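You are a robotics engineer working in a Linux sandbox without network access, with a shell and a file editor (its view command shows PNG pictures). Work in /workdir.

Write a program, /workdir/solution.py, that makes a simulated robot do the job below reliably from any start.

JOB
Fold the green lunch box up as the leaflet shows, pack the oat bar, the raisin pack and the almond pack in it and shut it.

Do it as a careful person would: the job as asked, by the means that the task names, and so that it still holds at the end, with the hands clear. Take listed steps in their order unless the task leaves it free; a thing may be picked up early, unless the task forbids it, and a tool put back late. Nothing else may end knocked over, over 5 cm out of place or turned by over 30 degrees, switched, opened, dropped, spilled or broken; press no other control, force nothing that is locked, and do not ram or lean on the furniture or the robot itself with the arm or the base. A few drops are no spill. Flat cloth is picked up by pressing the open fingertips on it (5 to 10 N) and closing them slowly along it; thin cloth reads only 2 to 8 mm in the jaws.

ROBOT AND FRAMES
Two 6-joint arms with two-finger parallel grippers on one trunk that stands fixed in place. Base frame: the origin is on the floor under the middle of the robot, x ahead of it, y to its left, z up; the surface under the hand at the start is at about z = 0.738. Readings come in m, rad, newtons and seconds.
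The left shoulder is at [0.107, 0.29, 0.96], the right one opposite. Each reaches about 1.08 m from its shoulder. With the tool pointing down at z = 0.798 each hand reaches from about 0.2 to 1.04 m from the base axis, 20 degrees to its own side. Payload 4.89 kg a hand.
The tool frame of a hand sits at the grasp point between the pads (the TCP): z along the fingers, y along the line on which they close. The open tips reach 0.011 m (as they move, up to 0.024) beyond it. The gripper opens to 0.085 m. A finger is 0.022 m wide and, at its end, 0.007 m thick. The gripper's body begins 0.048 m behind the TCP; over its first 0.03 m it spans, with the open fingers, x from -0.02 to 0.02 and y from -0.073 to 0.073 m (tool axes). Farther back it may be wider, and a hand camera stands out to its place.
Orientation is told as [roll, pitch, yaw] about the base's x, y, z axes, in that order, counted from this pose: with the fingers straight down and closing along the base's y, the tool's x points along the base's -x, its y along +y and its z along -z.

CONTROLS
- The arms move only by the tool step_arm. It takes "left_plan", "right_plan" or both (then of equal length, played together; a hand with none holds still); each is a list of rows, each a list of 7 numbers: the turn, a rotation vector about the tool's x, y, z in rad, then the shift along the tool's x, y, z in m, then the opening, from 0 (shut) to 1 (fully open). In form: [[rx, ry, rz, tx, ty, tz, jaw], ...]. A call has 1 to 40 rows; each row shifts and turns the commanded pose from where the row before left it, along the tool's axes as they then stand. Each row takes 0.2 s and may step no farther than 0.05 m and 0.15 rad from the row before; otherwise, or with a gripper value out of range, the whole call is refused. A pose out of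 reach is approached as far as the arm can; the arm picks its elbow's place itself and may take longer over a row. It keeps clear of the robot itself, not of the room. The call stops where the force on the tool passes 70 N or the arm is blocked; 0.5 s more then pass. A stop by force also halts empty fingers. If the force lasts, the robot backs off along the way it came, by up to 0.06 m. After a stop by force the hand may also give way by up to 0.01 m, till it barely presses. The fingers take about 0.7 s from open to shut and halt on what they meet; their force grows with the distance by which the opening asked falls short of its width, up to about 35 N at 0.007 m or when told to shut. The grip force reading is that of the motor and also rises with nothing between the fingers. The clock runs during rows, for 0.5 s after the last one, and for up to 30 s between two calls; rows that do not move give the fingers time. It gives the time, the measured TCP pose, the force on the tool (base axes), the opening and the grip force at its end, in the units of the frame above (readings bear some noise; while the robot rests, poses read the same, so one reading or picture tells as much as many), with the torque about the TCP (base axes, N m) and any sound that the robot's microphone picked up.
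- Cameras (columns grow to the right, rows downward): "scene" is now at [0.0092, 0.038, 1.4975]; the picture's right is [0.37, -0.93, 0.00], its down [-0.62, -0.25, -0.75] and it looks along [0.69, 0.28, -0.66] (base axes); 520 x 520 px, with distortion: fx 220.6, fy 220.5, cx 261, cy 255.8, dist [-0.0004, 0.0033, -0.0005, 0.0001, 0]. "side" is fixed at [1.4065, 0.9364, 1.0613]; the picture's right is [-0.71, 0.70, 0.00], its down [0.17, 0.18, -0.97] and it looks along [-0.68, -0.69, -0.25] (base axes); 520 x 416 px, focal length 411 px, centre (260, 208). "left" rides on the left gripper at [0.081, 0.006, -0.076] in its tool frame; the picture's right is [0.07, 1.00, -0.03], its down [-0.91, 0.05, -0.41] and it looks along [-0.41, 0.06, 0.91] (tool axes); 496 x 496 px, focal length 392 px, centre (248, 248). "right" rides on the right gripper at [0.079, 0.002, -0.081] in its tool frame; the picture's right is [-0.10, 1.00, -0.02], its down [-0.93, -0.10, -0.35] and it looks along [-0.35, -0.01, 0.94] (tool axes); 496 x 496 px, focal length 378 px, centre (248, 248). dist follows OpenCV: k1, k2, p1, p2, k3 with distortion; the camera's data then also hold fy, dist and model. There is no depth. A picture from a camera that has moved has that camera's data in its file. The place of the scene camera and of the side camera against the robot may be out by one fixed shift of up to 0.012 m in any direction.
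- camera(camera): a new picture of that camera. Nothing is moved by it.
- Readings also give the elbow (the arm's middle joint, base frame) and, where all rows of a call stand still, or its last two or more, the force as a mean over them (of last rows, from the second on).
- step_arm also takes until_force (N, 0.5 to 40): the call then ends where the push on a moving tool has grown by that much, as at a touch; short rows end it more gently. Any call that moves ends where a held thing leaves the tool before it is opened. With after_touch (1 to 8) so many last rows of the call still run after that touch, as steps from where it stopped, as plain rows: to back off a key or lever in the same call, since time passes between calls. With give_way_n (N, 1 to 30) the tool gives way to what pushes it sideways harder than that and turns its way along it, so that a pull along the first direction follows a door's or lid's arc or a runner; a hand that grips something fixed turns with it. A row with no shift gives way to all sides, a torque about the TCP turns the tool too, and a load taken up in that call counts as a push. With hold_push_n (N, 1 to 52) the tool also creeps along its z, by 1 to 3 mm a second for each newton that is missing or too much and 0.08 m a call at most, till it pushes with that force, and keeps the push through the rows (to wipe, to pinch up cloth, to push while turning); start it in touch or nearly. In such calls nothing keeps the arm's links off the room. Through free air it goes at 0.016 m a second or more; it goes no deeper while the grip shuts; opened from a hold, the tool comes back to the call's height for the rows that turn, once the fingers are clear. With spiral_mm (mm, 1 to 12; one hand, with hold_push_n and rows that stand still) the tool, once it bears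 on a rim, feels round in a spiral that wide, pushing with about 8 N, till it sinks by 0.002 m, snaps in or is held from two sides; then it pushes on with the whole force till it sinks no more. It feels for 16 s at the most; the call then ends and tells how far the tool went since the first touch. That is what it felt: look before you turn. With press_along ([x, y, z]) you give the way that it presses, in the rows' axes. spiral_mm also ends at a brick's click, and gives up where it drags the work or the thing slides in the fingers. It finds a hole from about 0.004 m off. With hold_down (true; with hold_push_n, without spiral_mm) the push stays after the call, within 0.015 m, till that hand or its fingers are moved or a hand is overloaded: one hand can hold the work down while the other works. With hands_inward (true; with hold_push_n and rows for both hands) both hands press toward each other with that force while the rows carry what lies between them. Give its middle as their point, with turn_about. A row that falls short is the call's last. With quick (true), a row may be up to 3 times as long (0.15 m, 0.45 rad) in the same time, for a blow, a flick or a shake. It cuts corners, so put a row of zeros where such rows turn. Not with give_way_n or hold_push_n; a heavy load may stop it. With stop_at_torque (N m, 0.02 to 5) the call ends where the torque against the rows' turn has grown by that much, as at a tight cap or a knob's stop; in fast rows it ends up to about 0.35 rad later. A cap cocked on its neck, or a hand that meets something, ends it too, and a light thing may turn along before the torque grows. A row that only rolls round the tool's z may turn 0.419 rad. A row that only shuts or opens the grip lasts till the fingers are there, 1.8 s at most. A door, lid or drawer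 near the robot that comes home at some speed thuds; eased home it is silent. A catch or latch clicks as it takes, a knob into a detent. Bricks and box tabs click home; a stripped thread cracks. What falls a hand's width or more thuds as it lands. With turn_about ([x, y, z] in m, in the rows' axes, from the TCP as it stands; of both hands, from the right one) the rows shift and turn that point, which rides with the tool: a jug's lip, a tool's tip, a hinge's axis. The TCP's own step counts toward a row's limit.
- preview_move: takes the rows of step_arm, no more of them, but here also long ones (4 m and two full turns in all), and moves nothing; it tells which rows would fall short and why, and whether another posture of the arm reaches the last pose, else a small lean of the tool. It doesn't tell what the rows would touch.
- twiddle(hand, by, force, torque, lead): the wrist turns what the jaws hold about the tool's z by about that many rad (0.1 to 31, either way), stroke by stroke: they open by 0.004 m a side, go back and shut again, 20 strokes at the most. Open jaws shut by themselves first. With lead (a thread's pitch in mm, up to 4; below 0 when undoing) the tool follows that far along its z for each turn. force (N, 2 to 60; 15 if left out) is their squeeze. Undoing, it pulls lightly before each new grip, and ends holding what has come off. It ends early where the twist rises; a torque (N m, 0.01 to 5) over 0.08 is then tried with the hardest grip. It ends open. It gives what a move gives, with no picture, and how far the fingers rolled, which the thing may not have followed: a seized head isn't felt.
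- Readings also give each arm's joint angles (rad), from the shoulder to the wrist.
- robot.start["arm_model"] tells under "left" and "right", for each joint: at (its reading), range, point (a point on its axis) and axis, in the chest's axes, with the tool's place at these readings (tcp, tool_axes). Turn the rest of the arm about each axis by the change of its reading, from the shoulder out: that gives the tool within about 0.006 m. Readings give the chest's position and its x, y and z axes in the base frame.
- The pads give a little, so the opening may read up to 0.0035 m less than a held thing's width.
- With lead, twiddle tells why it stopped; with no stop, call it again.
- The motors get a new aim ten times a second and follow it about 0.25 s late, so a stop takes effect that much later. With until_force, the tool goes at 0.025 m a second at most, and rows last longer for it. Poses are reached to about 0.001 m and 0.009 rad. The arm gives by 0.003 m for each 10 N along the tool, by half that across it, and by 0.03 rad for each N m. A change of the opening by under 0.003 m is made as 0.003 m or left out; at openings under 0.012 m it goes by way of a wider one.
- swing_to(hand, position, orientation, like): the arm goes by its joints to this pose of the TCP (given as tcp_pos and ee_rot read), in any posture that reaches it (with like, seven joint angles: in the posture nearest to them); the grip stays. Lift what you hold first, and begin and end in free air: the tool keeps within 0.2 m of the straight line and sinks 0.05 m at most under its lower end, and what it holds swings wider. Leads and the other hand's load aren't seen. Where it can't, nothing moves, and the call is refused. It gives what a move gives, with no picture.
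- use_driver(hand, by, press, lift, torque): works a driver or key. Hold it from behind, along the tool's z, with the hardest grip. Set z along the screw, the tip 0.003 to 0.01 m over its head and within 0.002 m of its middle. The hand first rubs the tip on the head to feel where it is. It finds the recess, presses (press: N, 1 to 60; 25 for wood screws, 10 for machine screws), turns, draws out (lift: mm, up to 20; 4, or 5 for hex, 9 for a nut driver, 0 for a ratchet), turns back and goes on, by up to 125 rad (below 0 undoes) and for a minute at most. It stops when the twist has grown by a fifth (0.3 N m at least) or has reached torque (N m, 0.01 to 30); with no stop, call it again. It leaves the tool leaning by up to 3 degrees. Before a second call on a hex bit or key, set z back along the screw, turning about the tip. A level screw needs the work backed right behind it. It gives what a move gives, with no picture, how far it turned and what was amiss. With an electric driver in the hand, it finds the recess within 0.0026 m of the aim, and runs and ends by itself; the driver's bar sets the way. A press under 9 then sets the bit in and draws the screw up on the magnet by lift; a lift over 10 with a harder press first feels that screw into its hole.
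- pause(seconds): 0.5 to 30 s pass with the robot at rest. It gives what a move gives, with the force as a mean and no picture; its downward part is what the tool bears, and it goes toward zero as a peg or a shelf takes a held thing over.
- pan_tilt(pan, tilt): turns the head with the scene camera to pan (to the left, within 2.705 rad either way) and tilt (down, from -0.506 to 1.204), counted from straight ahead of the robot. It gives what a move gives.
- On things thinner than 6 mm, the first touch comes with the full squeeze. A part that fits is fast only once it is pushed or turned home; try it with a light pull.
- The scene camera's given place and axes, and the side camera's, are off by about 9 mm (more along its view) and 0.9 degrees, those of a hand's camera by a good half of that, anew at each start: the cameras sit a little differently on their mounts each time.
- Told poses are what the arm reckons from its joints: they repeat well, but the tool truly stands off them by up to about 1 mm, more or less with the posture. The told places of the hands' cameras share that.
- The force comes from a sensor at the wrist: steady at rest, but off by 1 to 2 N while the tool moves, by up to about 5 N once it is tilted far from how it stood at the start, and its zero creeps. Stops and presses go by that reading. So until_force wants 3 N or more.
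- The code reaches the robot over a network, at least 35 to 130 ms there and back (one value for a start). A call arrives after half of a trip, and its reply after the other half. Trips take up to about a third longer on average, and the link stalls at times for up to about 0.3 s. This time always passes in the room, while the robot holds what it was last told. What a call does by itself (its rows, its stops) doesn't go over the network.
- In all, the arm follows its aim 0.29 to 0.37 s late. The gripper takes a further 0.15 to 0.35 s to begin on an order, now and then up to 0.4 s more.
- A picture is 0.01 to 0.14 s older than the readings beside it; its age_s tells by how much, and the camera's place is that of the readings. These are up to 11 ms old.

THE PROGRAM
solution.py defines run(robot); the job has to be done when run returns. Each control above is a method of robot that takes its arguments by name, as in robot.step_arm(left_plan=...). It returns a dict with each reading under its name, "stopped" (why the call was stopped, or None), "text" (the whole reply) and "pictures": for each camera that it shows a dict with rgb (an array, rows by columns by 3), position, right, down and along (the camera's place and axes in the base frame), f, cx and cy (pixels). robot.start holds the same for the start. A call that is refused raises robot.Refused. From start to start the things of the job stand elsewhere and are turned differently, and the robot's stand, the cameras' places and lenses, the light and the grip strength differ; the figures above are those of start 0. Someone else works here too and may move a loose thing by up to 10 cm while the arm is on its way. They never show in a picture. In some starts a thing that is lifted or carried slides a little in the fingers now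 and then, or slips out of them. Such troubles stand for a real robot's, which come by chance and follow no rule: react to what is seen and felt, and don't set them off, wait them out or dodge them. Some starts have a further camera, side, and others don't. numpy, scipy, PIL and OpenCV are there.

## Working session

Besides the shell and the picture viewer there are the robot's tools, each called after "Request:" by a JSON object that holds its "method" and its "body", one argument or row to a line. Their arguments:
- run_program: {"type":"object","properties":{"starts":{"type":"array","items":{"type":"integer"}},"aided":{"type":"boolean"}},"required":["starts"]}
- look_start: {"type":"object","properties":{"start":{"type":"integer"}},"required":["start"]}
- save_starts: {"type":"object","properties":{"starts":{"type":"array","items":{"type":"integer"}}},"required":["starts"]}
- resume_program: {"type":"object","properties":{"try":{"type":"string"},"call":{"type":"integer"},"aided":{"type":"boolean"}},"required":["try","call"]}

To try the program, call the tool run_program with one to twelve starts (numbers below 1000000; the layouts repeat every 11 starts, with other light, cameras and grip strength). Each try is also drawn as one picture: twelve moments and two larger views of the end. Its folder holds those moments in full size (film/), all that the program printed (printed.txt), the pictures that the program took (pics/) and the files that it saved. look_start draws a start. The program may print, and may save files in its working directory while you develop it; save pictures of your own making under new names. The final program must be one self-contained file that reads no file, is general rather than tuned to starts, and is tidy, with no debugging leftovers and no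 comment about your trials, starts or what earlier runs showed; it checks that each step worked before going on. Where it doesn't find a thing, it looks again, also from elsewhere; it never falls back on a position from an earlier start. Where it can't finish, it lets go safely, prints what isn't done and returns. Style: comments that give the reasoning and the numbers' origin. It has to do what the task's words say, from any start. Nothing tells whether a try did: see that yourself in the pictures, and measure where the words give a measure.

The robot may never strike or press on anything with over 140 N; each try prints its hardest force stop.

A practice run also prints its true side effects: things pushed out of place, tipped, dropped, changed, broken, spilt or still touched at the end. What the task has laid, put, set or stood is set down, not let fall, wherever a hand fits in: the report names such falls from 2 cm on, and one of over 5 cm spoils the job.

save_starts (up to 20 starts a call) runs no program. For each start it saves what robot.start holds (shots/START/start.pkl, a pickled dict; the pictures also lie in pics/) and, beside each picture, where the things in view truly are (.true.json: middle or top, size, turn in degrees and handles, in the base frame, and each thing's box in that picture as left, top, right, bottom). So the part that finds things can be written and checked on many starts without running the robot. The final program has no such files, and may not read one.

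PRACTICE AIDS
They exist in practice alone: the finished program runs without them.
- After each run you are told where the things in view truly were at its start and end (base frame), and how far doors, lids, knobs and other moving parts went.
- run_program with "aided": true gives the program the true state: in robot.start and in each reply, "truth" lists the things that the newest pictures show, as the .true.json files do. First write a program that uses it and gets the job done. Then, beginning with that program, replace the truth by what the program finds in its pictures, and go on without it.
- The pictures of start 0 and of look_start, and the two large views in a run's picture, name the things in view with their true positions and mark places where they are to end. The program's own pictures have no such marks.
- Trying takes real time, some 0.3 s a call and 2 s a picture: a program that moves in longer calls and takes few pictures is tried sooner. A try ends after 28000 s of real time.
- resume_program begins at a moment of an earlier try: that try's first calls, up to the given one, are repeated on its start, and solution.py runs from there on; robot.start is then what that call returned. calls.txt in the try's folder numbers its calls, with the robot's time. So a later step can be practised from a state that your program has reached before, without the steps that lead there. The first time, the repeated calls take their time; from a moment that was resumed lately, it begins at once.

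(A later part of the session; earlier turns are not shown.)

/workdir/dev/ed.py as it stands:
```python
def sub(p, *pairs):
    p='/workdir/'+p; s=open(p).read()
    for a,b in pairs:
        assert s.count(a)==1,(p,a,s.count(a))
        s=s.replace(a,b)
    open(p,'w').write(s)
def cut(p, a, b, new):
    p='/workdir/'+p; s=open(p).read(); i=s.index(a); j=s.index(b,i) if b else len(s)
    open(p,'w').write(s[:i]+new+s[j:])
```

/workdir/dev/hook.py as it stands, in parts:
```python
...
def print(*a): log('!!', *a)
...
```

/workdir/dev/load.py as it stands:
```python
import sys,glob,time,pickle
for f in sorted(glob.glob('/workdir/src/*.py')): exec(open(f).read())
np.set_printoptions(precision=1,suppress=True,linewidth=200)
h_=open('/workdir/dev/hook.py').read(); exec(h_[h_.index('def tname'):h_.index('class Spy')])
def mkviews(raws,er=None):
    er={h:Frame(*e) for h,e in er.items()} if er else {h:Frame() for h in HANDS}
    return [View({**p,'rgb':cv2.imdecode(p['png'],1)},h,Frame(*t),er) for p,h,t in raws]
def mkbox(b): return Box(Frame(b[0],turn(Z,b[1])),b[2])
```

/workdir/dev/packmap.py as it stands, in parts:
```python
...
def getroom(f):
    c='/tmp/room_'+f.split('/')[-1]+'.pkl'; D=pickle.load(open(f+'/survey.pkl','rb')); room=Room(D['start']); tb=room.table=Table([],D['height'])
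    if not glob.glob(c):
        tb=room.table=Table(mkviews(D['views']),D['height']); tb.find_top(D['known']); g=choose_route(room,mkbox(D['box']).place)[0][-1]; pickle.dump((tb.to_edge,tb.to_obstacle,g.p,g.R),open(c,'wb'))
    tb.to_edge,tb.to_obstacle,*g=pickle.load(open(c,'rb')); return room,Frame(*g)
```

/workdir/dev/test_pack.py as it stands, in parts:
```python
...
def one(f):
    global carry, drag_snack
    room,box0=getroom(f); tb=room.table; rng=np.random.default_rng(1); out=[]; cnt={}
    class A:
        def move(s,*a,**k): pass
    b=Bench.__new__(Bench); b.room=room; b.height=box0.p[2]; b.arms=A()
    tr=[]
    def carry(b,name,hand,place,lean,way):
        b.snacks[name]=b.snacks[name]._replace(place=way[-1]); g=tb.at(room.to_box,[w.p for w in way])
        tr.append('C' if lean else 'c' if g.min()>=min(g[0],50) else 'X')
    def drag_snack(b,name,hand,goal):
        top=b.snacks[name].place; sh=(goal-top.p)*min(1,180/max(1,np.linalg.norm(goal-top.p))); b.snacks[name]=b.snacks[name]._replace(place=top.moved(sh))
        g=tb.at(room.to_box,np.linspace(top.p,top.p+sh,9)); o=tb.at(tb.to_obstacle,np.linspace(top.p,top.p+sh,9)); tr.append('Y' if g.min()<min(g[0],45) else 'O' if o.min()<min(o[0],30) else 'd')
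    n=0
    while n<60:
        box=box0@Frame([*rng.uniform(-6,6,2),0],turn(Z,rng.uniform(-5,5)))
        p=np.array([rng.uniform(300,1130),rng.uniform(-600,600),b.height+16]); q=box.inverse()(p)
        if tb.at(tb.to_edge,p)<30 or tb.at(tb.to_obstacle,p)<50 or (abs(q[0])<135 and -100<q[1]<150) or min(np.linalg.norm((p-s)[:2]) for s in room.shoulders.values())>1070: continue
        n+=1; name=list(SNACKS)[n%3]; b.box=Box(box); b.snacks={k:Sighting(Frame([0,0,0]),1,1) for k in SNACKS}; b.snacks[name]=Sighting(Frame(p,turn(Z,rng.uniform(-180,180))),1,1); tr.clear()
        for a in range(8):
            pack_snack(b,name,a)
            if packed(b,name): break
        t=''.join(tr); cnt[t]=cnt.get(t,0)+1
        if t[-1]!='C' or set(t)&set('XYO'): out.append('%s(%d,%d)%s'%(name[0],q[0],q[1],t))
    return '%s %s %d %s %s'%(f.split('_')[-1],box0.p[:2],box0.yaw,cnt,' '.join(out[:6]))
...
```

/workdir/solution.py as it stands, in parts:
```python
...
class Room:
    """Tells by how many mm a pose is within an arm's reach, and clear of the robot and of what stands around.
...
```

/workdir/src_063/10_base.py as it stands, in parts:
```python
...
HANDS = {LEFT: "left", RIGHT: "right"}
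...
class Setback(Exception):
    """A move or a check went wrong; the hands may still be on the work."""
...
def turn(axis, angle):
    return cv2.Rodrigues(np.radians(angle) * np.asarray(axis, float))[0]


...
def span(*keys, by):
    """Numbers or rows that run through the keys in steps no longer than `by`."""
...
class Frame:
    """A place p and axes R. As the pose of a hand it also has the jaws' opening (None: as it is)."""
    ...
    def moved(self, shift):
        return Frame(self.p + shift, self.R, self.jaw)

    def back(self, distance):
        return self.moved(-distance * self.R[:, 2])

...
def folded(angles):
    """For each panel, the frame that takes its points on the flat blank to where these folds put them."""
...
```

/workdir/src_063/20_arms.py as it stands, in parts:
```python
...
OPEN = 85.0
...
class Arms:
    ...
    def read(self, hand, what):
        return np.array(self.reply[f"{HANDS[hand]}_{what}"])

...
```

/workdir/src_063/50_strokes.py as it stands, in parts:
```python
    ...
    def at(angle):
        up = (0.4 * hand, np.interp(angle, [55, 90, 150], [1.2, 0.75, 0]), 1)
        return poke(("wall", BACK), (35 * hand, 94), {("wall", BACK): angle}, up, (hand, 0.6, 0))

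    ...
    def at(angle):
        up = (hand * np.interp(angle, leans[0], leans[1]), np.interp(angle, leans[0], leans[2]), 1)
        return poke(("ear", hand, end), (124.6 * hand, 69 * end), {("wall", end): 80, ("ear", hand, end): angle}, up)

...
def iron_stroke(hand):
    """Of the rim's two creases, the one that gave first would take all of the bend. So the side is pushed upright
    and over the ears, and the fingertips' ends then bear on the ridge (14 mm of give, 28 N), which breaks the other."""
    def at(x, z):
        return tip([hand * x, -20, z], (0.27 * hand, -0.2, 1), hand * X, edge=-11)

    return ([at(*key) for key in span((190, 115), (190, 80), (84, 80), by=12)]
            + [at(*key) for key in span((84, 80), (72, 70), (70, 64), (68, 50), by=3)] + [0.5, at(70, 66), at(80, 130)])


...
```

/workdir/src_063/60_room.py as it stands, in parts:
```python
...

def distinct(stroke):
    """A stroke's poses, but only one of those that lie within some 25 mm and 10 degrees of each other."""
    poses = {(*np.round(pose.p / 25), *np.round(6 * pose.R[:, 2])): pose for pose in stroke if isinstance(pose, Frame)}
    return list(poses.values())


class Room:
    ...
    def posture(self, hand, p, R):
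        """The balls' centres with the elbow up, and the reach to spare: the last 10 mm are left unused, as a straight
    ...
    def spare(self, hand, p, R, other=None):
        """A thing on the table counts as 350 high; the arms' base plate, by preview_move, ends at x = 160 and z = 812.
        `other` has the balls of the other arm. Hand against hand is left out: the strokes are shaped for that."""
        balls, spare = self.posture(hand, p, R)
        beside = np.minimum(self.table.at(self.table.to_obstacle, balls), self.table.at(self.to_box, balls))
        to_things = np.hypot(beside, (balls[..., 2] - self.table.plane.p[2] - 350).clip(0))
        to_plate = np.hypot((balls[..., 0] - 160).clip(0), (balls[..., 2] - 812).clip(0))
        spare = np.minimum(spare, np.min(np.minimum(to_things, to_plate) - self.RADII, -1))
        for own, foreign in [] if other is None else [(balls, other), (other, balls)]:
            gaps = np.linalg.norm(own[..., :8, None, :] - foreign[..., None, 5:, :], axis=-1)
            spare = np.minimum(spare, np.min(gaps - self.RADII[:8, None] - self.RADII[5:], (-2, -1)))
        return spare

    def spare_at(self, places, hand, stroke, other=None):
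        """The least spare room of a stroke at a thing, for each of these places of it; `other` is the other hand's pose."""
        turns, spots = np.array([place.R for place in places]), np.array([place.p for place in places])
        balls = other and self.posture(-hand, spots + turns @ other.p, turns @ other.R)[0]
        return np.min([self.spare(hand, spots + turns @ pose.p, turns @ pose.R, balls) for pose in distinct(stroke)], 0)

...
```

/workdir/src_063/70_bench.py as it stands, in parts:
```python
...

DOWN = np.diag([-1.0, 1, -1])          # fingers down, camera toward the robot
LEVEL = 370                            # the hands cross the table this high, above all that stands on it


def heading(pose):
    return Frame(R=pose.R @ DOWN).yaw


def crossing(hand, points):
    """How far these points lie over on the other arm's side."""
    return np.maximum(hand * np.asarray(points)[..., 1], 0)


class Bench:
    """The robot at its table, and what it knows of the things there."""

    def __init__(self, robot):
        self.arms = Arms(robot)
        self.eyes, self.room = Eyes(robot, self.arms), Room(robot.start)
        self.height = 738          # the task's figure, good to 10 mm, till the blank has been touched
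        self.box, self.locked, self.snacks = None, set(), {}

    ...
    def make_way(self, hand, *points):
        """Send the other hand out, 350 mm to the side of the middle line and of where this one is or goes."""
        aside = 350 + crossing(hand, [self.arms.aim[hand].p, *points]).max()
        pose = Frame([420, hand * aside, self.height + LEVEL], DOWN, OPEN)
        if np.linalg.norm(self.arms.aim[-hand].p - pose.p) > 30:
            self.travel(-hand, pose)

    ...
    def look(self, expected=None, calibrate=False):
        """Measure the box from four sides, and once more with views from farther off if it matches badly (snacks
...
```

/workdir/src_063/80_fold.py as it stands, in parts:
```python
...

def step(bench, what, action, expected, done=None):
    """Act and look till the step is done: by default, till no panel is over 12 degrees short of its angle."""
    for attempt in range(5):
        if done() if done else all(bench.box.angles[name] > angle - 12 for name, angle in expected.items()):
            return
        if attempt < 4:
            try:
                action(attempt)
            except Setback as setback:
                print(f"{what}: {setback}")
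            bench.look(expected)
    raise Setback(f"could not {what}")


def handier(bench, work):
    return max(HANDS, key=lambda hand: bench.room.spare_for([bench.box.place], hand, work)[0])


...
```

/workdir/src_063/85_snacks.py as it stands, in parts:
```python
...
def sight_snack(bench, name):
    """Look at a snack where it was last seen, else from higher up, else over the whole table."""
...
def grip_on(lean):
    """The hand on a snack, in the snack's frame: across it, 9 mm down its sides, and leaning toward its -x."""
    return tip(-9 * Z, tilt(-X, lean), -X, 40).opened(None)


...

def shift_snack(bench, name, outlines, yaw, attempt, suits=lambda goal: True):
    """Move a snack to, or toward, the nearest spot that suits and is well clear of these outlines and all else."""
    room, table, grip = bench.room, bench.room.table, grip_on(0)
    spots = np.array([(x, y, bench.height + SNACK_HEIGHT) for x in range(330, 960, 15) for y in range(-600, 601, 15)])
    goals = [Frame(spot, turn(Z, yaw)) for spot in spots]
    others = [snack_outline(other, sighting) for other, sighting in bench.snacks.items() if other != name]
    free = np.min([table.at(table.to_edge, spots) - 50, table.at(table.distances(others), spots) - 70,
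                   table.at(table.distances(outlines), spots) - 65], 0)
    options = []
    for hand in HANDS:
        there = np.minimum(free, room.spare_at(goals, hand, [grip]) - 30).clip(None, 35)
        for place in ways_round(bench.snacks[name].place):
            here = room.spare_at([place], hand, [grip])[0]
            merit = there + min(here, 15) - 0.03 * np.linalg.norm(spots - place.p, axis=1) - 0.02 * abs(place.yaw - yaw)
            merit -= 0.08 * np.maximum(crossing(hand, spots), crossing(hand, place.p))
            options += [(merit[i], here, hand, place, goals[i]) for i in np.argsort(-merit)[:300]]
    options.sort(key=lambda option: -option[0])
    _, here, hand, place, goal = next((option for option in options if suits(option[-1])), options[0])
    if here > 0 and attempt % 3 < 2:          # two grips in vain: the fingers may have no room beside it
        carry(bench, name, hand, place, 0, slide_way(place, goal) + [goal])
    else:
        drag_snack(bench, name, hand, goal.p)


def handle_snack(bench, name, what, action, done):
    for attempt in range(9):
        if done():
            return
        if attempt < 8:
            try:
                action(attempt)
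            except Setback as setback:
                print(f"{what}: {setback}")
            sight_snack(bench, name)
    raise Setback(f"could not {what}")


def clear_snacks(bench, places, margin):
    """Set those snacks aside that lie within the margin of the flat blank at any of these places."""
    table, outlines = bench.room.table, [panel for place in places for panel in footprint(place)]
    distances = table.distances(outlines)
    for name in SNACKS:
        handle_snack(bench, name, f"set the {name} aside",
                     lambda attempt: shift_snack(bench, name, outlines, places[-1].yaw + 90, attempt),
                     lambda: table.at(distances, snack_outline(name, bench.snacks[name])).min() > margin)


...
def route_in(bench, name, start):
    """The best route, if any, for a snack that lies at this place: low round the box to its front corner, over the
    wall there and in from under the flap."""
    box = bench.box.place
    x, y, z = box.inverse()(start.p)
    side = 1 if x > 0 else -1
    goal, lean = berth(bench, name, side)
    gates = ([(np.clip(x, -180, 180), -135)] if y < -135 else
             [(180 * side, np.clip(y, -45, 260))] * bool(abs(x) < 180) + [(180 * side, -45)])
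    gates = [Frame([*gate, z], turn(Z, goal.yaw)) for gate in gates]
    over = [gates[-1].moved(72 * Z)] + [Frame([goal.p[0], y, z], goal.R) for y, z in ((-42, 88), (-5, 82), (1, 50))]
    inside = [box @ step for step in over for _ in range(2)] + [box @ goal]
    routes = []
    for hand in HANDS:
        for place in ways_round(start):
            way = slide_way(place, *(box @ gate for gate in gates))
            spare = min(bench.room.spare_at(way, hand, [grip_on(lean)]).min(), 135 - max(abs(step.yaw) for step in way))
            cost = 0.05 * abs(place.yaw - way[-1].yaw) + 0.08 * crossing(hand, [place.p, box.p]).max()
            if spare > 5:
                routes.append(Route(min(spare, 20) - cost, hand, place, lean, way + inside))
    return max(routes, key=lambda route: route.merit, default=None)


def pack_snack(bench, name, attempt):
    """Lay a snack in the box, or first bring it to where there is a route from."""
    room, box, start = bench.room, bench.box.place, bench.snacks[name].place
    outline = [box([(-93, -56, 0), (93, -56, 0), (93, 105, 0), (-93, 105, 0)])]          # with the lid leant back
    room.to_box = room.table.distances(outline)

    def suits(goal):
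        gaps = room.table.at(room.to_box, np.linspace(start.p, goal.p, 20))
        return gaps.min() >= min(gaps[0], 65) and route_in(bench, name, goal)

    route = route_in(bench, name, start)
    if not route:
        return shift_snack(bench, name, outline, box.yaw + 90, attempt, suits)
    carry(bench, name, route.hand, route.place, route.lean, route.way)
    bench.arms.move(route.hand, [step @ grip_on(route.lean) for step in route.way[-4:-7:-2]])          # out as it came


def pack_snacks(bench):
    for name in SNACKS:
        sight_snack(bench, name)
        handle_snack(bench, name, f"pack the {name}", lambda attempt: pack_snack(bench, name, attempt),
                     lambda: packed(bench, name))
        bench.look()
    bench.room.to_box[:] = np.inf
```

```bash
cd /workdir && sed -n 334,352p runs/063_start129/calls.txt | tr '\n' ';'; echo; sed -n 357,376p runs/063_start129/calls.txt | tr '\n' ';'; grep "bw=\|lbe\|lwt" runs/063_start129/log.txt | cut -c1-100; python3 - <<'E'
import pickle,cv2,numpy as np
F=pickle.load(open('runs/063_start129/fits.pkl','rb'))
ims=[np.hstack([cv2.imdecode(v[0]['png'],1)[40:400,:,::-1] for v in f['views'][:2]]) for f in F if f['n'] in (334,357)]
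cv2.imwrite('/tmp/a.png',np.vstack(ims))
E
```

```text
334 871.8 s camera;335 878.9 s step_arm;336 879.0 s camera;337 881.7 s step_arm;338 884.8 s step_arm;339 884.9 s camera;340 890.0 s step_arm;341 894.1 s step_arm;342 899.1 s step_arm;343 904.8 s step_arm;344 905.9 s pause;345 907.4 s step_arm;346 912.5 s step_arm;347 921.1 s step_arm;348 923.4 s step_arm;349 928.1 s step_arm;350 930.7 s step_arm;351 933.8 s step_arm;352 936.7 s step_arm;
357 939.9 s camera;358 947.4 s step_arm;359 947.5 s camera;360 950.2 s step_arm;361 953.1 s step_arm;362 953.2 s camera;363 956.5 s step_arm;364 962.2 s step_arm;365 963.3 s pause;366 964.8 s step_arm;367 970.0 s step_arm;368 979.4 s step_arm;369 982.3 s step_arm;370 983.9 s pause;371 986.4 s step_arm;372 991.1 s step_arm;373 993.4 s step_arm;374 996.6 s step_arm;375 999.3 s step_arm;376 999.4 s camera;193 fit4 q0.97 mv 0,-0,0 bw=61 l=-0
214 fit4 q0.96 mv -0,-2,1 bw=86
234 fit4 q0.96 mv 1,0,-0 bw=70 lfe=90 lbe=88
275 fit4 q0.97 mv 0,-0,-0 lwt=2 liw=19
357 fit4 q0.96 mv 0,1,-0 bw=85 low=42 lwt=15 liw=11
380 fit4 q0.96 mv 2,2,-1 fw=90 low=90 lwt=90 liw=88
391 fit4 q0.95 mv -0,0,-0 low=90 lwt=94 liw=94
```

View /tmp/a.png

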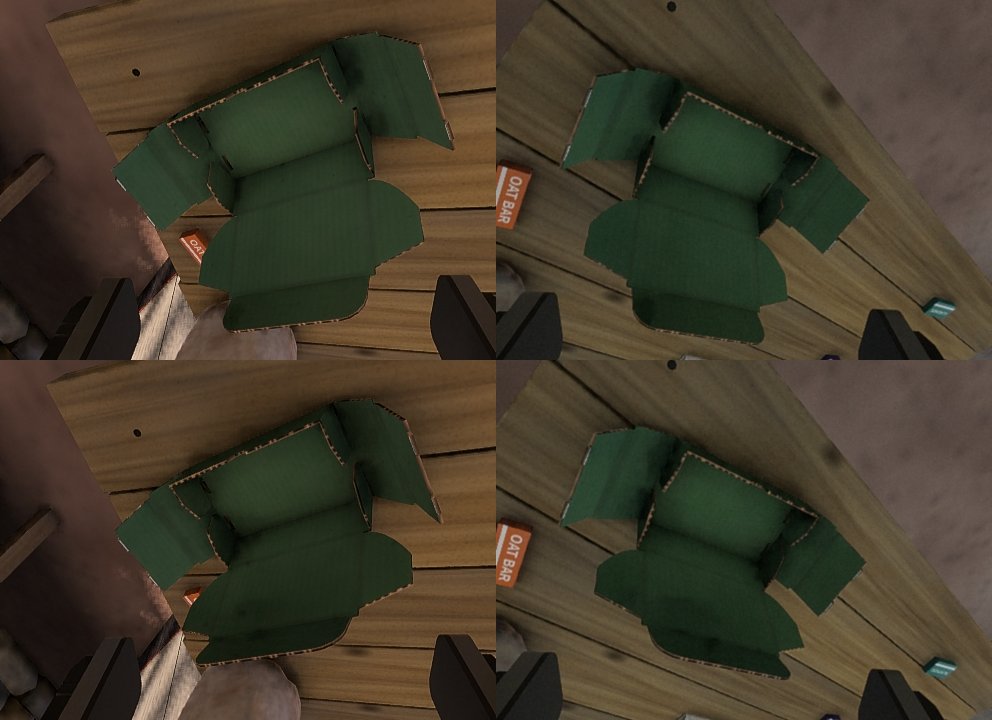

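```bash
cd /workdir && python3 - <<'E'
exec(open('/workdir/dev/load.py').read())
for d in sorted(glob.glob('runs/055_*')+glob.glob('runs/063_*')):
    F=pickle.load(open(d+'/fits.pkl','rb')); o=[]
    for h in HANDS:
        f=[f for f in F if len(f['views'])>3 and 28<f['got'][2]['outer',h]<60 and f['got'][2]['rim',h]<10]
        if not f: continue
        f=f[-1]; a=(f['true'] or f['got'])[2]; e=folded(a)['inner',h]([206.5*h,0,0])
        o.append('%d/%d/%d (%d,%d)'%(a['outer',h],a['rim',h],a['inner',h],abs(e[0]),e[2]))
    print(d[-3:],*o,end=' | ')
E
```

```text
101 32/4/21 (171,80) | 102 34/1/21 (171,81) 34/7/17 (169,83) | 103 37/3/18 (169,84) 36/1/20 (170,83) | 104 36/6/15 (168,84) 36/7/15 (168,84) | 105 35/2/20 (169,83) 36/2/19 (169,83) | 106 36/2/18 (169,84) 36/3/18 (170,83) | 107 37/9/13 (167,85) 38/1/20 (167,85) | 108 37/2/19 (168,84) | 109 36/1/21 (168,84) 34/5/20 (170,82) | 110 36/4/19 (168,84) 36/4/17 (168,84) | 112 36/2/19 (169,83) 36/16/3 (169,84) | 113 35/4/19 (168,83) 36/6/17 (168,84) | 120 35/6/17 (170,82) 34/9/17 (167,84) | 121 35/8/16 (167,84) 37/0/22 (167,84) | 122 35/-5/30 (169,82) 35/1/22 (169,82) | 123 35/9/15 (168,84) 36/7/16 (167,85) | 124 35/1/22 (169,82) 33/9/15 (170,82) | 125 33/7/18 (169,82) 34/8/14 (170,82) | 126 34/4/22 (168,83) 34/8/15 (169,82) | 127 35/7/18 (167,84) 35/9/16 (167,85) | 128 35/4/19 (168,83) 35/0/23 (168,83) | 129 35/4/19 (168,83) 33/1/24 (169,82) | 130 35/3/20 (169,83) 34/9/14 (170,81) | 135 36/6/17 (167,84) 35/9/15 (168,83) | 
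```

```bash
cd /workdir && python3 - <<'E'
exec(open('/workdir/dev/ed.py').read())
sub('src/50_strokes.py',("""    return ([at(*key) for key in span((190, 115), (190, 80), (84, 80), by=12)]
""","""    # The side's edge stands at about x = 170, z = 83, and rises as it is pushed: the tip passes 15 mm under it.
    return ([at(*key) for key in span((195, 115), (195, 68), (165, 68), (150, 80), (84, 80), by=10)]
"""))
cut('src/70_bench.py','DOWN = np.diag','class Bench','')
sub('src/70_bench.py',('''        """Send the other hand out, 350 mm to the side of the middle line and of where this one is or goes."""
        aside = 350 + crossing(hand, [self.arms.aim[hand].p, *points]).max()
        pose = Frame([420, hand * aside, self.height + LEVEL], DOWN, OPEN)
''','''        """Send the other hand clear of where this one is or goes."""
        pose = Frame(aside(hand, crossing(hand, [self.arms.aim[hand].p, *points]).max(), self.height), DOWN, OPEN)
'''))
sub('src/60_room.py',('''def distinct(stroke):''','''DOWN = np.diag([-1.0, 1, -1])          # fingers down, camera toward the robot
LEVEL = 370                            # the hands cross the table this high, above all that stands on it


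def heading(pose):
    return Frame(R=pose.R @ DOWN).yaw


def crossing(hand, points):
    """How far these points lie over on the other arm's side."""
    return np.maximum(hand * np.asarray(points)[..., 1], 0)


def aside(hand, crossed, height):
    """Where the other hand rests while this one works alone: 350 mm to the side of it and of the middle line."""
    return np.multiply.outer(350 + crossed, hand * Y) + [420, 0, height + LEVEL]


def distinct(stroke):'''),
('''        `other` has the balls of the other arm. Hand against hand is left out: the strokes are shaped for that."""
        balls, spare = self.posture(hand, p, R)
''','''        `other` has the other arm's balls, unless it rests. Hand against hand is left out: the strokes see to that."""
        balls, spare = self.posture(hand, p, R)
        if other is None:
            other, _ = self.posture(-hand, aside(hand, crossing(hand, p), self.table.plane.p[2]), DOWN)
'''),
("for own, foreign in [] if other is None else [(balls, other), (other, balls)]:","for own, foreign in ((balls, other), (other, balls)):"))
p='src/85_snacks.py'
sub(p,("def shift_snack(bench, name, outlines, yaw, attempt, suits","def shift_snack(bench, name, outlines, yaw, stuck, suits"),
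("    if here > 0 and attempt % 3 < 2:          # two grips in vain: the fingers may have no room beside it\n","    if here > 0 and not stuck:\n"),
("lambda attempt: shift_snack(bench, name, outlines, places[-1].yaw + 90, attempt)","lambda stuck: shift_snack(bench, name, outlines, places[-1].yaw + 90, stuck)"),
("def pack_snack(bench, name, attempt):","def pack_snack(bench, name, stuck):"),
("        return gaps.min() >= min(gaps[0], 65) and route_in(bench, name, goal)","        return np.linalg.norm(goal.p - start.p) > 60 and gaps.min() >= min(gaps[0], 65) and route_in(bench, name, goal)"),
("""    if not route:
        return shift_snack(bench, name, outline, box.yaw + 90, attempt, suits)""","""    if stuck or not route:
        return shift_snack(bench, name, outline, box.yaw + 90, stuck, suits)"""),
("lambda attempt: pack_snack(bench, name, attempt)","lambda stuck: pack_snack(bench, name, stuck)"))
cut(p,'def handle_snack(','def clear_snacks(','''def handle_snack(bench, name, what, action, done):
    """Act and look till it is done. After two failures in a row the hand may have no room for its grip there, so the
    action is told that it is stuck, and drags the snack elsewhere."""
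    failures = 0
    for _ in range(10):
        if done():
            return
        try:
            action(failures % 3 == 2)
            failures = 0
        except Setback as setback:
            print(f"{what}: {setback}")
            failures += 1
        sight_snack(bench, name)
    if not done():
        raise Setback(f"could not {what}")


''')
cut('src/80_fold.py','def step(bench','def handier(','''def step(bench, what, action, expected, done=None):
    """Act and look till the step is done: by default, till no panel is over 12 degrees short of its angle."""
    done = done or (lambda: all(bench.box.angles[name] > angle - 12 for name, angle in expected.items()))
    for attempt in range(4):
        if done():
            return
        try:
            action(attempt)
        except Setback as setback:
            print(f"{what}: {setback}")
        bench.look(expected)
    if not done():
        raise Setback(f"could not {what}")


''')
sub('dev/test_pack.py',("pack_snack(b,name,a)","pack_snack(b,name,False)"))
E
head -8 src/70_bench.py; dev/mk.sh
cat > /tmp/t.py <<'E'
exec(open('/workdir/dev/packmap.py').read())
room,box=getroom('runs/063_start123')
for p in ((330,-211,20),(329,0,25),(405,-375,20)):
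  for h in HANDS:
    print(p,h,[int(room.spare_at([Frame([*p[:2],750+dz],turn(Z,p[2]))],h,[grip_on(l).back(bk)])[0]) for l,dz,bk in ((0,0,0),(22,0,0),(22,0,70),(22,100,70),(22,200,70),(22,290,70))])
E
python3 /tmp/t.py; grep -h -B2 -A1 "slipped" runs/054*/log.txt runs/055_start1{01,03,04,05,06,07,08,09,10,12,13}/log.txt | cut -c1-100
```

```text
# ---------------------------------------------------------------- moving about and looking

class Bench:
    """The robot at its table, and what it knows of the things there."""

    def __init__(self, robot):
        self.arms = Arms(robot)
        self.eyes, self.room = Eyes(robot, self.arms), Room(robot.start)
(330, -211, 20) -1 [52, -26, -15, -44, -3, -22]
(330, -211, 20) 1 [53, -48, -61, 12, 57, 57]
(329, 0, 25) -1 [57, 31, 38, 57, 57, 57]
(329, 0, 25) 1 [57, 31, 38, 57, 57, 57]
(405, -375, 20) -1 [48, -42, -31, -27, -20, -53]
(405, -375, 20) 1 [57, -48, -54, 24, 57, 57]
582 oat box -497,258,16 yaw 34 s1.06 q0.96 err 2,0 tilt 0
590 pick left jaw 33.8 w 33.6 F 30 [0.094, 0.036, 0.016]
!! pack the oat bar: it slipped out of the fingers
594 oat box -498,259,16 yaw 34 s1.04 q0.96 err 1,-0 tilt 0
--
503 rai box -495,364,16 yaw 92 s1.03 q0.96 err -0,1 tilt 0
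511 pick left jaw 37.5 w 40.4 F 17 [0.06, 0.041, 0.015]
!! pack the raisin pack: it slipped out of the fingers
514 rai box -195,-25,16 yaw 90 s1.05 q0.98 err 1,1 tilt 0
--
548 oat box 142,295,16 yaw 95 s1.08 q0.94 err 0,0 tilt 0
557 pick right jaw 31.9 w 34.8 F 12 [0.095, 0.036, 0.017]
!! pack the oat bar: it slipped out of the fingers
561 oat box 155,280,16 yaw 122 s1.08 q0.95 err 1,1 tilt 0
--
place 3 16 [ 540.  -216.   734.8] -65 ear:45,57 side:57,57 roll:16,42 wing:20,36 flap:-55,29 back:-5
46 pick right jaw 40.2 w 42.8 F 7 [0.062, 0.043, 0.017]
!! set the raisin pack aside: it slipped out of the fingers
49 rai box -322,211,16 yaw -169 s1.06 q0.96 err -1,-1 tilt 0
--
63 rai box -441,305,16 yaw -153 s1.12 q0.97 err 4,1 tilt 0
73 pick left jaw 27.6 w 31.7 F 12 [0.086, 0.032, 0.016]
!! set the oat bar aside: it slipped out of the fingers
77 oat box -199,307,16 yaw 91 s1.00 q0.94 err 4,2 tilt 0
```

```bash
cd /workdir && python3 - <<'E'
exec(open('/workdir/dev/ed.py').read())
sub('src/85_snacks.py',("""    routes = []
    for hand in HANDS:""","""    routes, poses = [], [grip_on(lean), grip_on(lean).back(70).moved(100 * Z)]          # on the snack, and coming to it
    for hand in HANDS:"""),("spare_at(way, hand, [grip_on(lean)])","spare_at(way, hand, poses)"))
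E
dev/mk.sh; python3 dev/test_pack.py runs/055_start1{01,02,03,04,05,06,07,08,09,10} runs/054_start1; cat dev/test_plan.py; cat src/30_eyes.py
```

```text
start101 [ 540. -192.] -70 {'ddcC': 2, 'C': 32, 'dcC': 3, 'cC': 9, 'dC': 11, 'ddC': 3} 
start102 [ 540. -216.] -65 {'ddcC': 1, 'dC': 15, 'dcC': 9, 'C': 24, 'ddC': 3, 'cC': 8} 
start103 [528.  48.] -115 {'C': 47, 'cC': 7, 'dC': 5, 'dcC': 1} 
start104 [576.  12.] -110 {'C': 43, 'dC': 13, 'cC': 3, 'dcC': 1} 
start105 [564.   0.] -110 {'C': 43, 'dC': 12, 'cC': 5} 
start106 [576. -48.] -105 {'dC': 16, 'C': 40, 'cC': 2, 'dcC': 2} 
start107 [552. 156.] -110 {'C': 39, 'dcC': 8, 'cC': 4, 'dC': 9} 
start108 [564. -48.] -105 {'C': 44, 'dC': 13, 'dcC': 2, 'cC': 1} 
start109 [540.   0.] -75 {'C': 42, 'dC': 7, 'cC': 11} 
start110 [540. -24.] -100 {'C': 41, 'dC': 13, 'cC': 5, 'dcC': 1} 
start1 [528.   0.] -80 {'C': 46, 'cC': 9, 'dC': 4, 'dcC': 1} 
exec(open('/workdir/dev/load.py').read()); T=[]
for f in sys.argv[1:]:
    D=pickle.load(open(f+'/survey.pkl','rb')); V=mkviews(D['views']); tb=Table(V,D['height']); box=mkbox(D['box']); t=time.time()
    tb.find_top(D['known']); room=Room(D['start']); room.table=tb
    try: rt,sp=choose_route(room,box.place); g=rt[-1]; print(len(rt),int(sp),end=" ")
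    except Setback as e: print(e); g=box.place
    print(f.split('_')[-1],g.p[:2],round(g.yaw),'%.0fs'%(time.time()-t),margins(room,g))
    col=(sum(tb.flat(v,np.exp(v.log))*m[...,None] for v,m in zip(V,tb.seen))/np.maximum(sum(tb.seen),1)[...,None]).clip(0,255).astype('uint8')[...,::-1].copy()
    for m,c in((tb.to_edge>0,(255,255,0)),(tb.to_obstacle==0,(0,0,255)),(tb.distances(footprint(g))<3,(0,255,255))): cv2.drawContours(col,cv2.findContours(np.uint8(m),1,1)[0],-1,c,2)
    T.append(cv2.putText(cv2.resize(col.transpose(1,0,2)[::-1,::-1][:,40:-80],None,fx=.5,fy=.5,interpolation=cv2.INTER_AREA),f.split('_')[-1],(3,14),0,.5,(0,255,255)))
while len(T)%4:T.append(T[0]*0)
cv2.imwrite('/tmp/o.png',np.vstack([np.hstack(T[i:i+4]) for i in range(0,len(T),4)]))
# ---------------------------------------------------------------- the cameras

def blur(image, sigma):
    return cv2.GaussianBlur(image, (0, 0), sigma)


def paint(image, outline, value=1):
    """Fill a polygon whose corners are given to a fraction of a pixel."""
    return cv2.fillPoly(image, [np.round(np.clip(outline, -9999, 9999) * 16).astype(np.int32)], value, shift=4)


class View:
    """A hand camera's picture, with the means to compare it with things in the base frame."""

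    def __init__(self, picture, hand, tool, errors):
        self.hand, self.errors = hand, errors
        R = np.column_stack([picture["right"], picture["down"], picture["along"]])
        self.told = Frame(1000 * np.array(picture["position"]), Rotation.from_matrix(R).as_matrix())
        self.K = np.array([[picture["f"], 0, picture["cx"] - 0.5],
                           [0, picture.get("fy", picture["f"]), picture["cy"] - 0.5], [0, 0, 1]])
        rgb = cv2.undistort(np.array(picture["rgb"]), self.K, np.array(picture.get("dist", np.zeros(5)), float))
        # In logarithms, light and shade add the same to all channels; the 12 keeps dark pixels' grain down.
        self.log = np.log(rgb.astype(np.float32) + 12)
        self.green = self.log[..., 1] - self.log[..., 0]
        self.free = np.ones(rgb.shape[:2], np.float32)          # 0 where the hand's own open fingers are
        finger = np.array([(x, y, z) for x in (-14, 14) for y, z in ((37, 15), (56, 15), (76, -42), (37, -42))])
        palm = [(x, y, -45) for x in (-20, 38) for y in (-45, 45)]
        for part in (finger, finger * [1, -1, 1], palm):
            paint(self.free, cv2.convexHull(self.pixels(tool(part)).astype(np.float32))[:, 0], 0)

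    @property
    def camera(self):
        return self.told @ self.errors[self.hand]

    def pixels(self, points):
        rays = self.camera.inverse()(points) @ self.K.T
        return rays[..., :2] / np.maximum(rays[..., 2:], 1)

    def from_above(self, image, plane, size, cell):
        """The image as it lies on a frame's xy plane; columns run along x and rows along y from its origin."""
        plane = self.camera.inverse() @ plane
        H = self.K @ np.column_stack([cell * plane.R[:, 0], cell * plane.R[:, 1], plane.p])
        return cv2.warpPerspective(image, H, size, flags=cv2.INTER_LINEAR | cv2.WARP_INVERSE_MAP)


class Eyes:
    """The two hand cameras. `errors` is how each truly sits against its told place, once that is measured."""

    def __init__(self, robot, arms):
        self.robot, self.arms, self.errors = robot, arms, {hand: Frame() for hand in HANDS}
        self.mounts = {hand: arms.pose(hand).inverse() @ self.view(hand).told for hand in HANDS}

    def view(self, hand):
        picture = self.robot.camera(camera=HANDS[hand])["pictures"][HANDS[hand]]
        return View(picture, hand, self.arms.pose(hand), self.errors)

    def pose(self, hand, eye, target, camera):
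        """The hand's pose from which its camera, on the side `camera` of the hand, looks from eye at target."""
        along = np.subtract(target, eye)
        return (Frame(eye, axes(along, np.cross(along, camera))) @ self.mounts[hand].inverse()).opened(OPEN)


# ---------------------------------------------------------------- finding the snacks

# Mean sizes (they vary by 8 %), the letters' share of the width, and the wrapper's colour against its white print.
Snack = namedtuple("Snack", "length width letters colour")
SNACKS = {"almond pack": Snack(70, 42, 0.21, (0.25, 0.55, 0.58)),
          "raisin pack": Snack(58, 40, 0.24, (0.48, 0.30, 0.62)),
          "oat bar": Snack(90, 34, 0.34, (0.95, 0.56, 0.26))}
SNACK_HEIGHT = 16
Sighting = namedtuple("Sighting", "place scale score")          # place: the top's middle, x along the length


def smear(image):
    """Blur a label along its length till its letters run into one band."""
    return cv2.GaussianBlur(image, (0, 0), sigmaX=2, sigmaY=0.8)


def label(snack):
    """Masks, 2 mm a pixel, of the wrapper, the white print (the name over a stripe), a 4 mm margin of
    surroundings, and a sheen that grows along the wrapper."""
    u, v = np.meshgrid((np.arange(-16, 4 * snack.length + 16) + 0.5) / (4 * snack.length) - 0.5,
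                       (np.arange(-16, 4 * snack.width + 16) + 0.5) / (4 * snack.width) - 0.5)
    top = (abs(u) < 0.5) & (abs(v) < 0.5)
    white = top * (abs(v + 0.28) < 0.07) + 0.45 * (abs(u) < 0.41) * (abs(v - 0.12) < snack.letters / 2)
    masks = blur(np.dstack([top - white, white, ~top, top * u]).astype(np.float32), 3)
    return smear(cv2.resize(masks, None, fx=1 / 8, fy=1 / 8, interpolation=cv2.INTER_AREA))


def find_snack(view, name, near, radius):
    """The best sighting of a snack whose top is level with `near` and within the radius of it, or None.
    Colour alone won't do, as the oat bar can have the wood's: the print's pattern is searched for at all turns,
    and the wrapper's hue is then judged against the print, which takes the camera's colour cast out."""
    snack = SNACKS[name]
    masks = label(snack)
    shape = masks.shape[1::-1]
    middle = np.array([shape[0] - 1, shape[1] - 1, 0.0])
    hue = unit(np.log(snack.colour) - np.log(snack.colour).mean())
    # The print is both lighter and paler than the wrapper, which sets it off from shadows and gaps in the wood.
    cues = np.dstack([view.log[..., np.argmin(snack.colour)], view.log @ -hue, view.free]).astype(np.float32)
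    pattern = masks[3:-3, 4:-4, 1]
    cells, peaks = int(radius + snack.length / 2), []

    def window(image):
        mean = cv2.blur(image, pattern.shape[::-1], anchor=(0, 0))
        return mean[:1 - pattern.shape[0], :1 - pattern.shape[1]]

    for yaw in range(0, 360, 6):
        plane = Frame(near, turn(Z, yaw)) @ Frame([-cells, -cells, 0])
        *flats, free = cv2.split(smear(view.from_above(cues, plane, (cells, cells), 2)))
        match = sum(cv2.matchTemplate(flat, pattern, cv2.TM_CCOEFF)
                    / np.sqrt(window(flat * flat) - window(flat) ** 2 + grain ** 2)
                    for flat, grain in zip(flats, (0.08, 0.03))) / (2 * pattern.size * pattern.std())
        _, peak, _, corner = cv2.minMaxLoc(match * (window(free) > 0.9))
        peaks.append((peak, plane @ Frame(2 * np.array([*corner, 0]) + middle - [8, 6, 0])))

    def compare(place, scale):
        patch = view.from_above(view.log, place @ Frame(-scale * middle), shape, 2 * scale)
        patch = smear(np.exp(patch)).reshape(-1, 3)
        colours = np.linalg.lstsq(masks.reshape(-1, 4), patch, rcond=None)[0]
        weight = 1 - 0.7 * masks[..., 2].reshape(-1, 1)          # the surroundings need not be of one colour
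        rest = weight * (patch - masks.reshape(-1, 4) @ colours)
        return rest.ravel() / (np.linalg.norm(weight * (patch - patch.mean(0))) + 1), np.log(colours.clip(5))

    # Wood and print can match by chance with a misfit of 0.38, and the wider the search, the likelier that is.
    sightings, limit = [], 0.4 if radius < 100 else 0.3
    for peak, guess in sorted(peaks, key=lambda entry: -entry[0])[:8]:
        def adjusted(v):
            return guess @ Frame([v[0] - 100, v[1] - 100, 0], turn(Z, v[2] - 100)), v[3] / 100

        if peak > 0.4:
            # Shift, turn and per cent of size are all counted from 100, which makes the solver probe by 0.5.
            best = least_squares(lambda v: compare(*adjusted(v))[0], [100.0] * 4, bounds=(85, 115),
                                 diff_step=0.005, max_nfev=15).x
            rest, colours = compare(*adjusted(best))
            tint = colours[0] - colours[1]
            if rest @ rest < limit and tint.mean() < -0.2 and tint @ hue > max(0.12, 0.8 * np.sqrt(3) * tint.std()):
                sightings.append(Sighting(*adjusted(best), 1 - rest @ rest))
    return max(sightings, key=lambda sighting: sighting.score, default=None)
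```

```bash
cd /workdir
cat src/40_box.py; python3 -m pyflakes solution.py 2>&1 | head; awk 'length>130' solution.py | wc -l
```

```text
# ---------------------------------------------------------------- finding the box

def panel_faces(name):
    """A flat panel's faces as (corners, normal, green): its two printed sides and the brown edges that are cut."""
    top, bottom = corners(name), corners(name, 0)
    creases = [panel for other, panel in PANELS.items() if panel.parent and name in (other, panel.parent)]
    faces = []
    for i in range(len(top)):
        ends = top[[i - 1, i]]
        if not any(np.allclose(ends @ panel.out, panel.crease) for panel in creases):
            normal = unit(np.cross(ends[1] - ends[0], Z))
            faces.append((np.vstack([ends, bottom[[i, i - 1]]]), normal * np.sign(normal @ (top[i] - top.mean(0))), 0))
    return faces + [(top, Z, 1), (bottom, -Z, 1)]


FACES = {name: panel_faces(name) for name in PANELS}
# The lid's outside bears two white peaks, and a title that is half white.
FACES["lid"] += [(np.array([(x, y, 0) for x, y in outline]), -Z, green) for outline, green in
                 [([(-32, 163), (-10, 125), (3, 145), (12, 136), (31, 163)], 0),
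                  ([(-59, 173), (57, 173), (57, 186), (-59, 186)], 0.4)]]


class Box:
    """Where the box stands and how far each panel is folded."""

    def __init__(self, place, angles=None):
        self.place, self.angles = place, dict(angles or dict.fromkeys(PANELS, 0.0))

    def frames(self):
        return {name: self.place @ frame for name, frame in folded(self.angles).items()}


def shrink(image, level):
    return blur(cv2.resize(image, None, fx=1 / level, fy=1 / level, interpolation=cv2.INTER_AREA), 1)


def silhouette(view, frames, level):
    """The green that a view should show, `level` times smaller than its picture. Far and low panels are painted
    first, so that the near and high ones cover them."""
    camera = view.camera
    lens = view.K * [[4 / level], [4 / level], [1]] + np.outer([1, 1, 0], Z) * (2 / level - 0.5)
    canvas = np.zeros([4 * round(size / level) for size in view.green.shape], np.uint8)
    middles = {name: frame(corners(name).mean(0)) for name, frame in frames.items()}
    for name in sorted(frames, key=lambda name: middles[name][2] - np.linalg.norm(middles[name] - camera.p)):
        seen_from = frames[name].inverse() @ camera
        to_picture = seen_from.R @ lens.T
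        for points, normal, green in FACES[name]:
            if (seen_from.p - points[0]) @ normal > 0:
                rays = (points - seen_from.p) @ to_picture
                paint(canvas, rays[:, :2] / np.maximum(rays[:, 2:], 1), 255 * green)
    return blur(cv2.resize(canvas, None, fx=0.25, fy=0.25, interpolation=cv2.INTER_AREA) / np.float32(255), 1)


def greenness(view, frames):
    """1 on the card and 0 on the table, by the colours that these two have in this very picture."""
    expected = cv2.resize(silhouette(view, frames, 4), view.green.shape[::-1])
    on_card = (expected > 0.9) & (view.free > 0)
    around = (expected < 0.1) & (blur(expected, 20) > 0.03) & (view.free > 0)
    if on_card.sum() < 500:
        raise Setback("the box is out of view")
    card, table = np.percentile(view.green[on_card], 60), np.percentile(view.green[around], 40)
    return np.clip((view.green - (card + table) / 2) * 2 / max(card - table, 0.1) + 0.5, 0, 1).astype(np.float32)


def fit_box(views, box, loose=(), expected=None, calibrate=False):
    """Move and fold the model till its outline matches the views. `loose` panels may have moved a little; those in
    `expected` should have these angles now, but may stand at any. With `calibrate`, the cameras' seats on the
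    hands are fitted too. Gives the box and how well it matches (1 at best)."""
    expected, errors = expected or {}, views[0].errors
    loose = [name for name in PANELS if name in loose or name in expected]
    before, start = (np.r_[box.place.p[:2], box.place.yaw, [angles[name] for name in loose], [0] * 12 * calibrate]
                     for angles in (box.angles, {**box.angles, **expected}))
    spread = np.r_[30, 30, 10, [12] * len(loose), ([5] * 3 + [0.5] * 3) * 2 * calibrate]      # how far each may be off
    probe = np.r_[1, 1, 0.3, [0.7] * len(loose), ([1] * 3 + [0.15] * 3) * 2 * calibrate]      # about a pixel's worth
    green = [greenness(view, box.frames()) for view in views]
    seen = {level: np.concatenate([shrink(image, level).ravel() for image in green]) for level in (8, 4, 2)}
    free = {level: np.concatenate([shrink(view.free, level).ravel() > 0.9 for view in views]) for level in seen}

    def model(v):
        for hand, error in zip(HANDS, v[3 + len(loose):].reshape(-1, 6)):
            errors[hand] = Frame(error[:3], turn(error[3:], 1))
        return Box(Frame([*v[:2], box.place.p[2]], turn(Z, v[2])), {**box.angles, **dict(zip(loose, v[3:]))})

    def drawn(v, level):
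        frames = model(v).frames()
        return np.concatenate([silhouette(view, frames, level).ravel() for view in views])

    def misfit(v, level):
        rest = (drawn(v, level) - seen[level])[free[level]]
        return level * rest @ rest + np.sum(((v - start) / spread) ** 2)

    # First try each number alone over its whole range: the box may have been moved, or a fold may have failed.
    v = min(start, before, key=lambda trial: misfit(trial, 8)).copy()
    ranges = [(i, start[i] + spread[i] * np.arange(-4, 4.1, 0.4)) for i in range(3)]
    ranges += [(i, np.arange(-30, 121, 6) if name in expected else start[i] + np.arange(-24, 25, 6))
               for i, name in enumerate(loose, 3)]
    for i, values in ranges[:3] + ranges * 2:
        v = min([v] + [np.r_[v[:i], value, v[i + 1:]] for value in values], key=lambda trial: misfit(trial, 8))
    # Then Gauss-Newton steps from coarse to fine, which heed large misfits (other green things) less.
    for level in np.repeat([8, 4, 2], 4):
        image = drawn(v, level)
        rim = free[level] & (image > 0.005) & (image < 0.995)
        rest = (seen[level] - image)[rim]
        slopes = np.array([(drawn(v + step, level) - drawn(v - step, level))[rim] / (2 * step.sum())
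                           for step in np.diag(probe * level / 3)])
        weighted = slopes * level / (1 + (rest / 0.3) ** 2)
        v += np.linalg.solve(weighted @ slopes.T + np.diag(spread ** -2.0), weighted @ rest - (v - start) / spread ** 2)
    image = drawn(v, 8)
    near = free[8] & (image > 0.005)
    return model(v), 1 - np.abs(image - seen[8])[near].sum() / image[near].sum()


# ---------------------------------------------------------------- the table

def solid(mask, width, how=cv2.MORPH_OPEN):
    """A mask without its parts that are narrower than so many cells, or without its border."""
    return cv2.morphologyEx(np.uint8(mask), how, cv2.getStructuringElement(cv2.MORPH_ELLIPSE, (width, width))) > 0


class Table:
    """A map of the table top as the survey's views show it, in 2 mm cells that cover all the arms can reach."""
    CELL, CORNER, SIZE = 2, (150, -860), (560, 860)

    def __init__(self, views, height):
        self.views, self.plane = views, Frame([*self.CORNER, height])
        self.seen = [self.flat(view, view.free) > 0.99 for view in views]
        self.to_edge = self.to_obstacle = None

    def flat(self, view, image):
        return view.from_above(image, self.plane, self.SIZE, self.CELL)

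    def cells(self, points):
        return (np.asarray(points)[..., :2] - self.CORNER) / self.CELL

    def at(self, layer, points):
        column, row = np.moveaxis(np.clip(self.cells(points), 0, np.subtract(self.SIZE, 1)).astype(int), -1, 0)
        return layer[row, column]

    def distances(self, outlines):
        """For each cell, how far it is from the nearest of these polygons."""
        mask = np.ones(self.SIZE[::-1], np.uint8)
        for outline in outlines:
            paint(mask, self.cells(outline), 0)
        return self.depth(mask)

    def depth(self, mask):
        return self.CELL * cv2.distanceTransform(mask.astype(np.uint8), cv2.DIST_L2, 5).clip(0, 999)

    def find_blank(self):
        """The place and turn at which the blank's shape is greenest against a 25 mm border round it."""
        green = sum(self.flat(view, view.green) * seen for view, seen in zip(self.views, self.seen))
        green = shrink((green / np.maximum(sum(self.seen), 1)).clip(-0.2, 0.5).astype(np.float32), 4)
        cell, best = 4 * self.CELL, (0.2, None)          # card and wood differ by 0.35 or more in any light
        for yaw in range(0, 360, 4):
            shape = np.zeros((81, 81), np.float32)
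            for name in PANELS:
                paint(shape, Frame(R=turn(Z, yaw))(corners(name))[:, :2] / cell + 40)
            border = cv2.dilate(shape, np.ones((7, 7))) - shape
            _, peak, _, spot = cv2.minMaxLoc(cv2.filter2D(green, -1, shape / shape.sum() - border / border.sum()))
            if peak > best[0]:
                best = peak, self.plane @ Frame([*(cell * np.add(spot, 0.4)), 0], turn(Z, yaw))
        if not best[1]:
            return None
        nearest = sorted(self.views, key=lambda view: np.linalg.norm(view.pixels(best[1]([0, 60, 0])) - view.K[:2, 2]))
        return fit_box(nearest[:3], Box(best[1]))[0]

    def compare_views(self):
        """Laid onto the top's plane, two views show the same grain only on the top itself. Gives the cells where
        some pair of views agrees, where all pairs differ in brightness by over 6 %, and where any pair looked."""
        greys = [self.flat(view, view.log.mean(2)) for view in self.views]
        grains = [blur(grey, 0.8) - blur(grey, 3) for grey in greys]
        grains = [seen * grain / np.sqrt(blur(grain * grain, 3) + 1e-5) for grain, seen in zip(grains, self.seen)]
        power = [blur(grain * grain, 7) for grain in grains]
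        agree, alike, judged = np.zeros((3, *self.SIZE[::-1]), bool)
        for i, view in enumerate(self.views):
            for j in range(max(0, i - 2), i):
                if self.views[j].hand == view.hand:          # one camera's errors are the same in both views
                    both = self.seen[i] & self.seen[j]
                    # What is left of the camera's errors shifts the views against each other by a cell or two.
                    product = max((grains[i] * np.roll(grains[j], np.subtract(shift, 2), (0, 1)) for shift in np.ndindex(5, 5)),
                                  key=np.sum)
                    same = both & (blur(product, 7) > 0.55 * np.sqrt(power[i] * power[j] + 0.01))
                    exposure = (greys[i] - greys[j])[same].sum() / (same.sum() + 1)
                    alike |= both & (blur(np.abs(blur(both * (greys[i] - greys[j] - exposure), 2)), 5) < 0.06)
                    agree |= same
                    judged |= both
        return agree, judged & ~alike, judged

    def rectangle(self, top, wood):
        """The rectangle round the cells of the top. Its sides run with the wood's grain and across it."""
        slopes = [np.gradient(blur(self.flat(view, view.log[..., 1]), 1)) for view in self.views]
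        across = np.angle(sum(np.sum((dx + 1j * dy)[solid(seen, 15, cv2.MORPH_ERODE) & wood] ** 2)
                              for (dy, dx), seen in zip(slopes, self.seen))) / 2
        rows, columns = np.indices(top.shape)
        inside = np.any(self.seen, 0)
        for angle in across + np.arange(4) * np.pi / 2:
            # A side lies where most strips of the top end, as a chair beside the table may lengthen a few of them.
            # Far sides go by the longest strip, as what stands on the table hides them.
            turned = (columns + 1j * rows) * np.exp(-1j * angle)
            along, strips = turned.real[top], turned.imag[top] // 10
            ends = [along[strips == strip].max() for strip in np.unique(strips)]
            inside &= turned.real < np.percentile(ends, 100 if np.cos(angle) > 0.3 else 70)
        return inside

    def find_top(self, known):
        """Find the top's edges and what stands on it, apart from the `known` outlines."""
        agree, differ, judged = self.compare_views()
        to_known = self.distances(known)
        _, parts, sizes, _ = cv2.connectedComponentsWithStats(solid(agree | (to_known < 8), 17).astype(np.uint8))
        top = parts == 1 + np.argmax(sizes[1:, cv2.CC_STAT_AREA])
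        self.to_edge = self.depth(self.rectangle(top, solid(top & (to_known > 15), 15, cv2.MORPH_ERODE)))

        # Deep shade and glare hide the grain too. So a patch without it counts as a thing only if it differs from
        # view to view or is partly pale; what is pale and joins it, as the foot of a stand, belongs to it.
        open_top = (self.to_edge > 30) & (to_known > 15)
        pale = solid(open_top & (self.warmth(top & open_top) < -0.15), 11)
        parts = cv2.connectedComponents(np.uint8(pale | solid(open_top & judged & ~top, 25)))[1]
        self.to_obstacle = self.depth(~np.isin(parts, parts[(parts > 0) & solid((pale | differ) & ~top & (to_known > 30), 15)]))

    def warmth(self, wood):
        """Red over blue against that of equally bright wood, at its highest in any view. Paper, glass and painted
        things fall short of the wood by 0.2 or more."""
        best = np.full(wood.shape, -1.0)
        for view, seen in zip(self.views, self.seen):
            red, green, blue = cv2.split(blur(self.flat(view, view.log), 1.5))
            if np.count_nonzero(seen & wood) > 5000:
                samples = np.c_[green[seen & wood], (red - blue)[seen & wood]]
                light, warm = np.transpose([np.percentile(part, 60, axis=0)
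                                            for part in np.array_split(samples[np.argsort(samples[:, 0])], 4)])
                best[seen] = np.maximum(best, red - blue - np.interp(green, light, np.maximum.accumulate(warm)))[seen]
        return best


python3.13: No module named pyflakes
0
```

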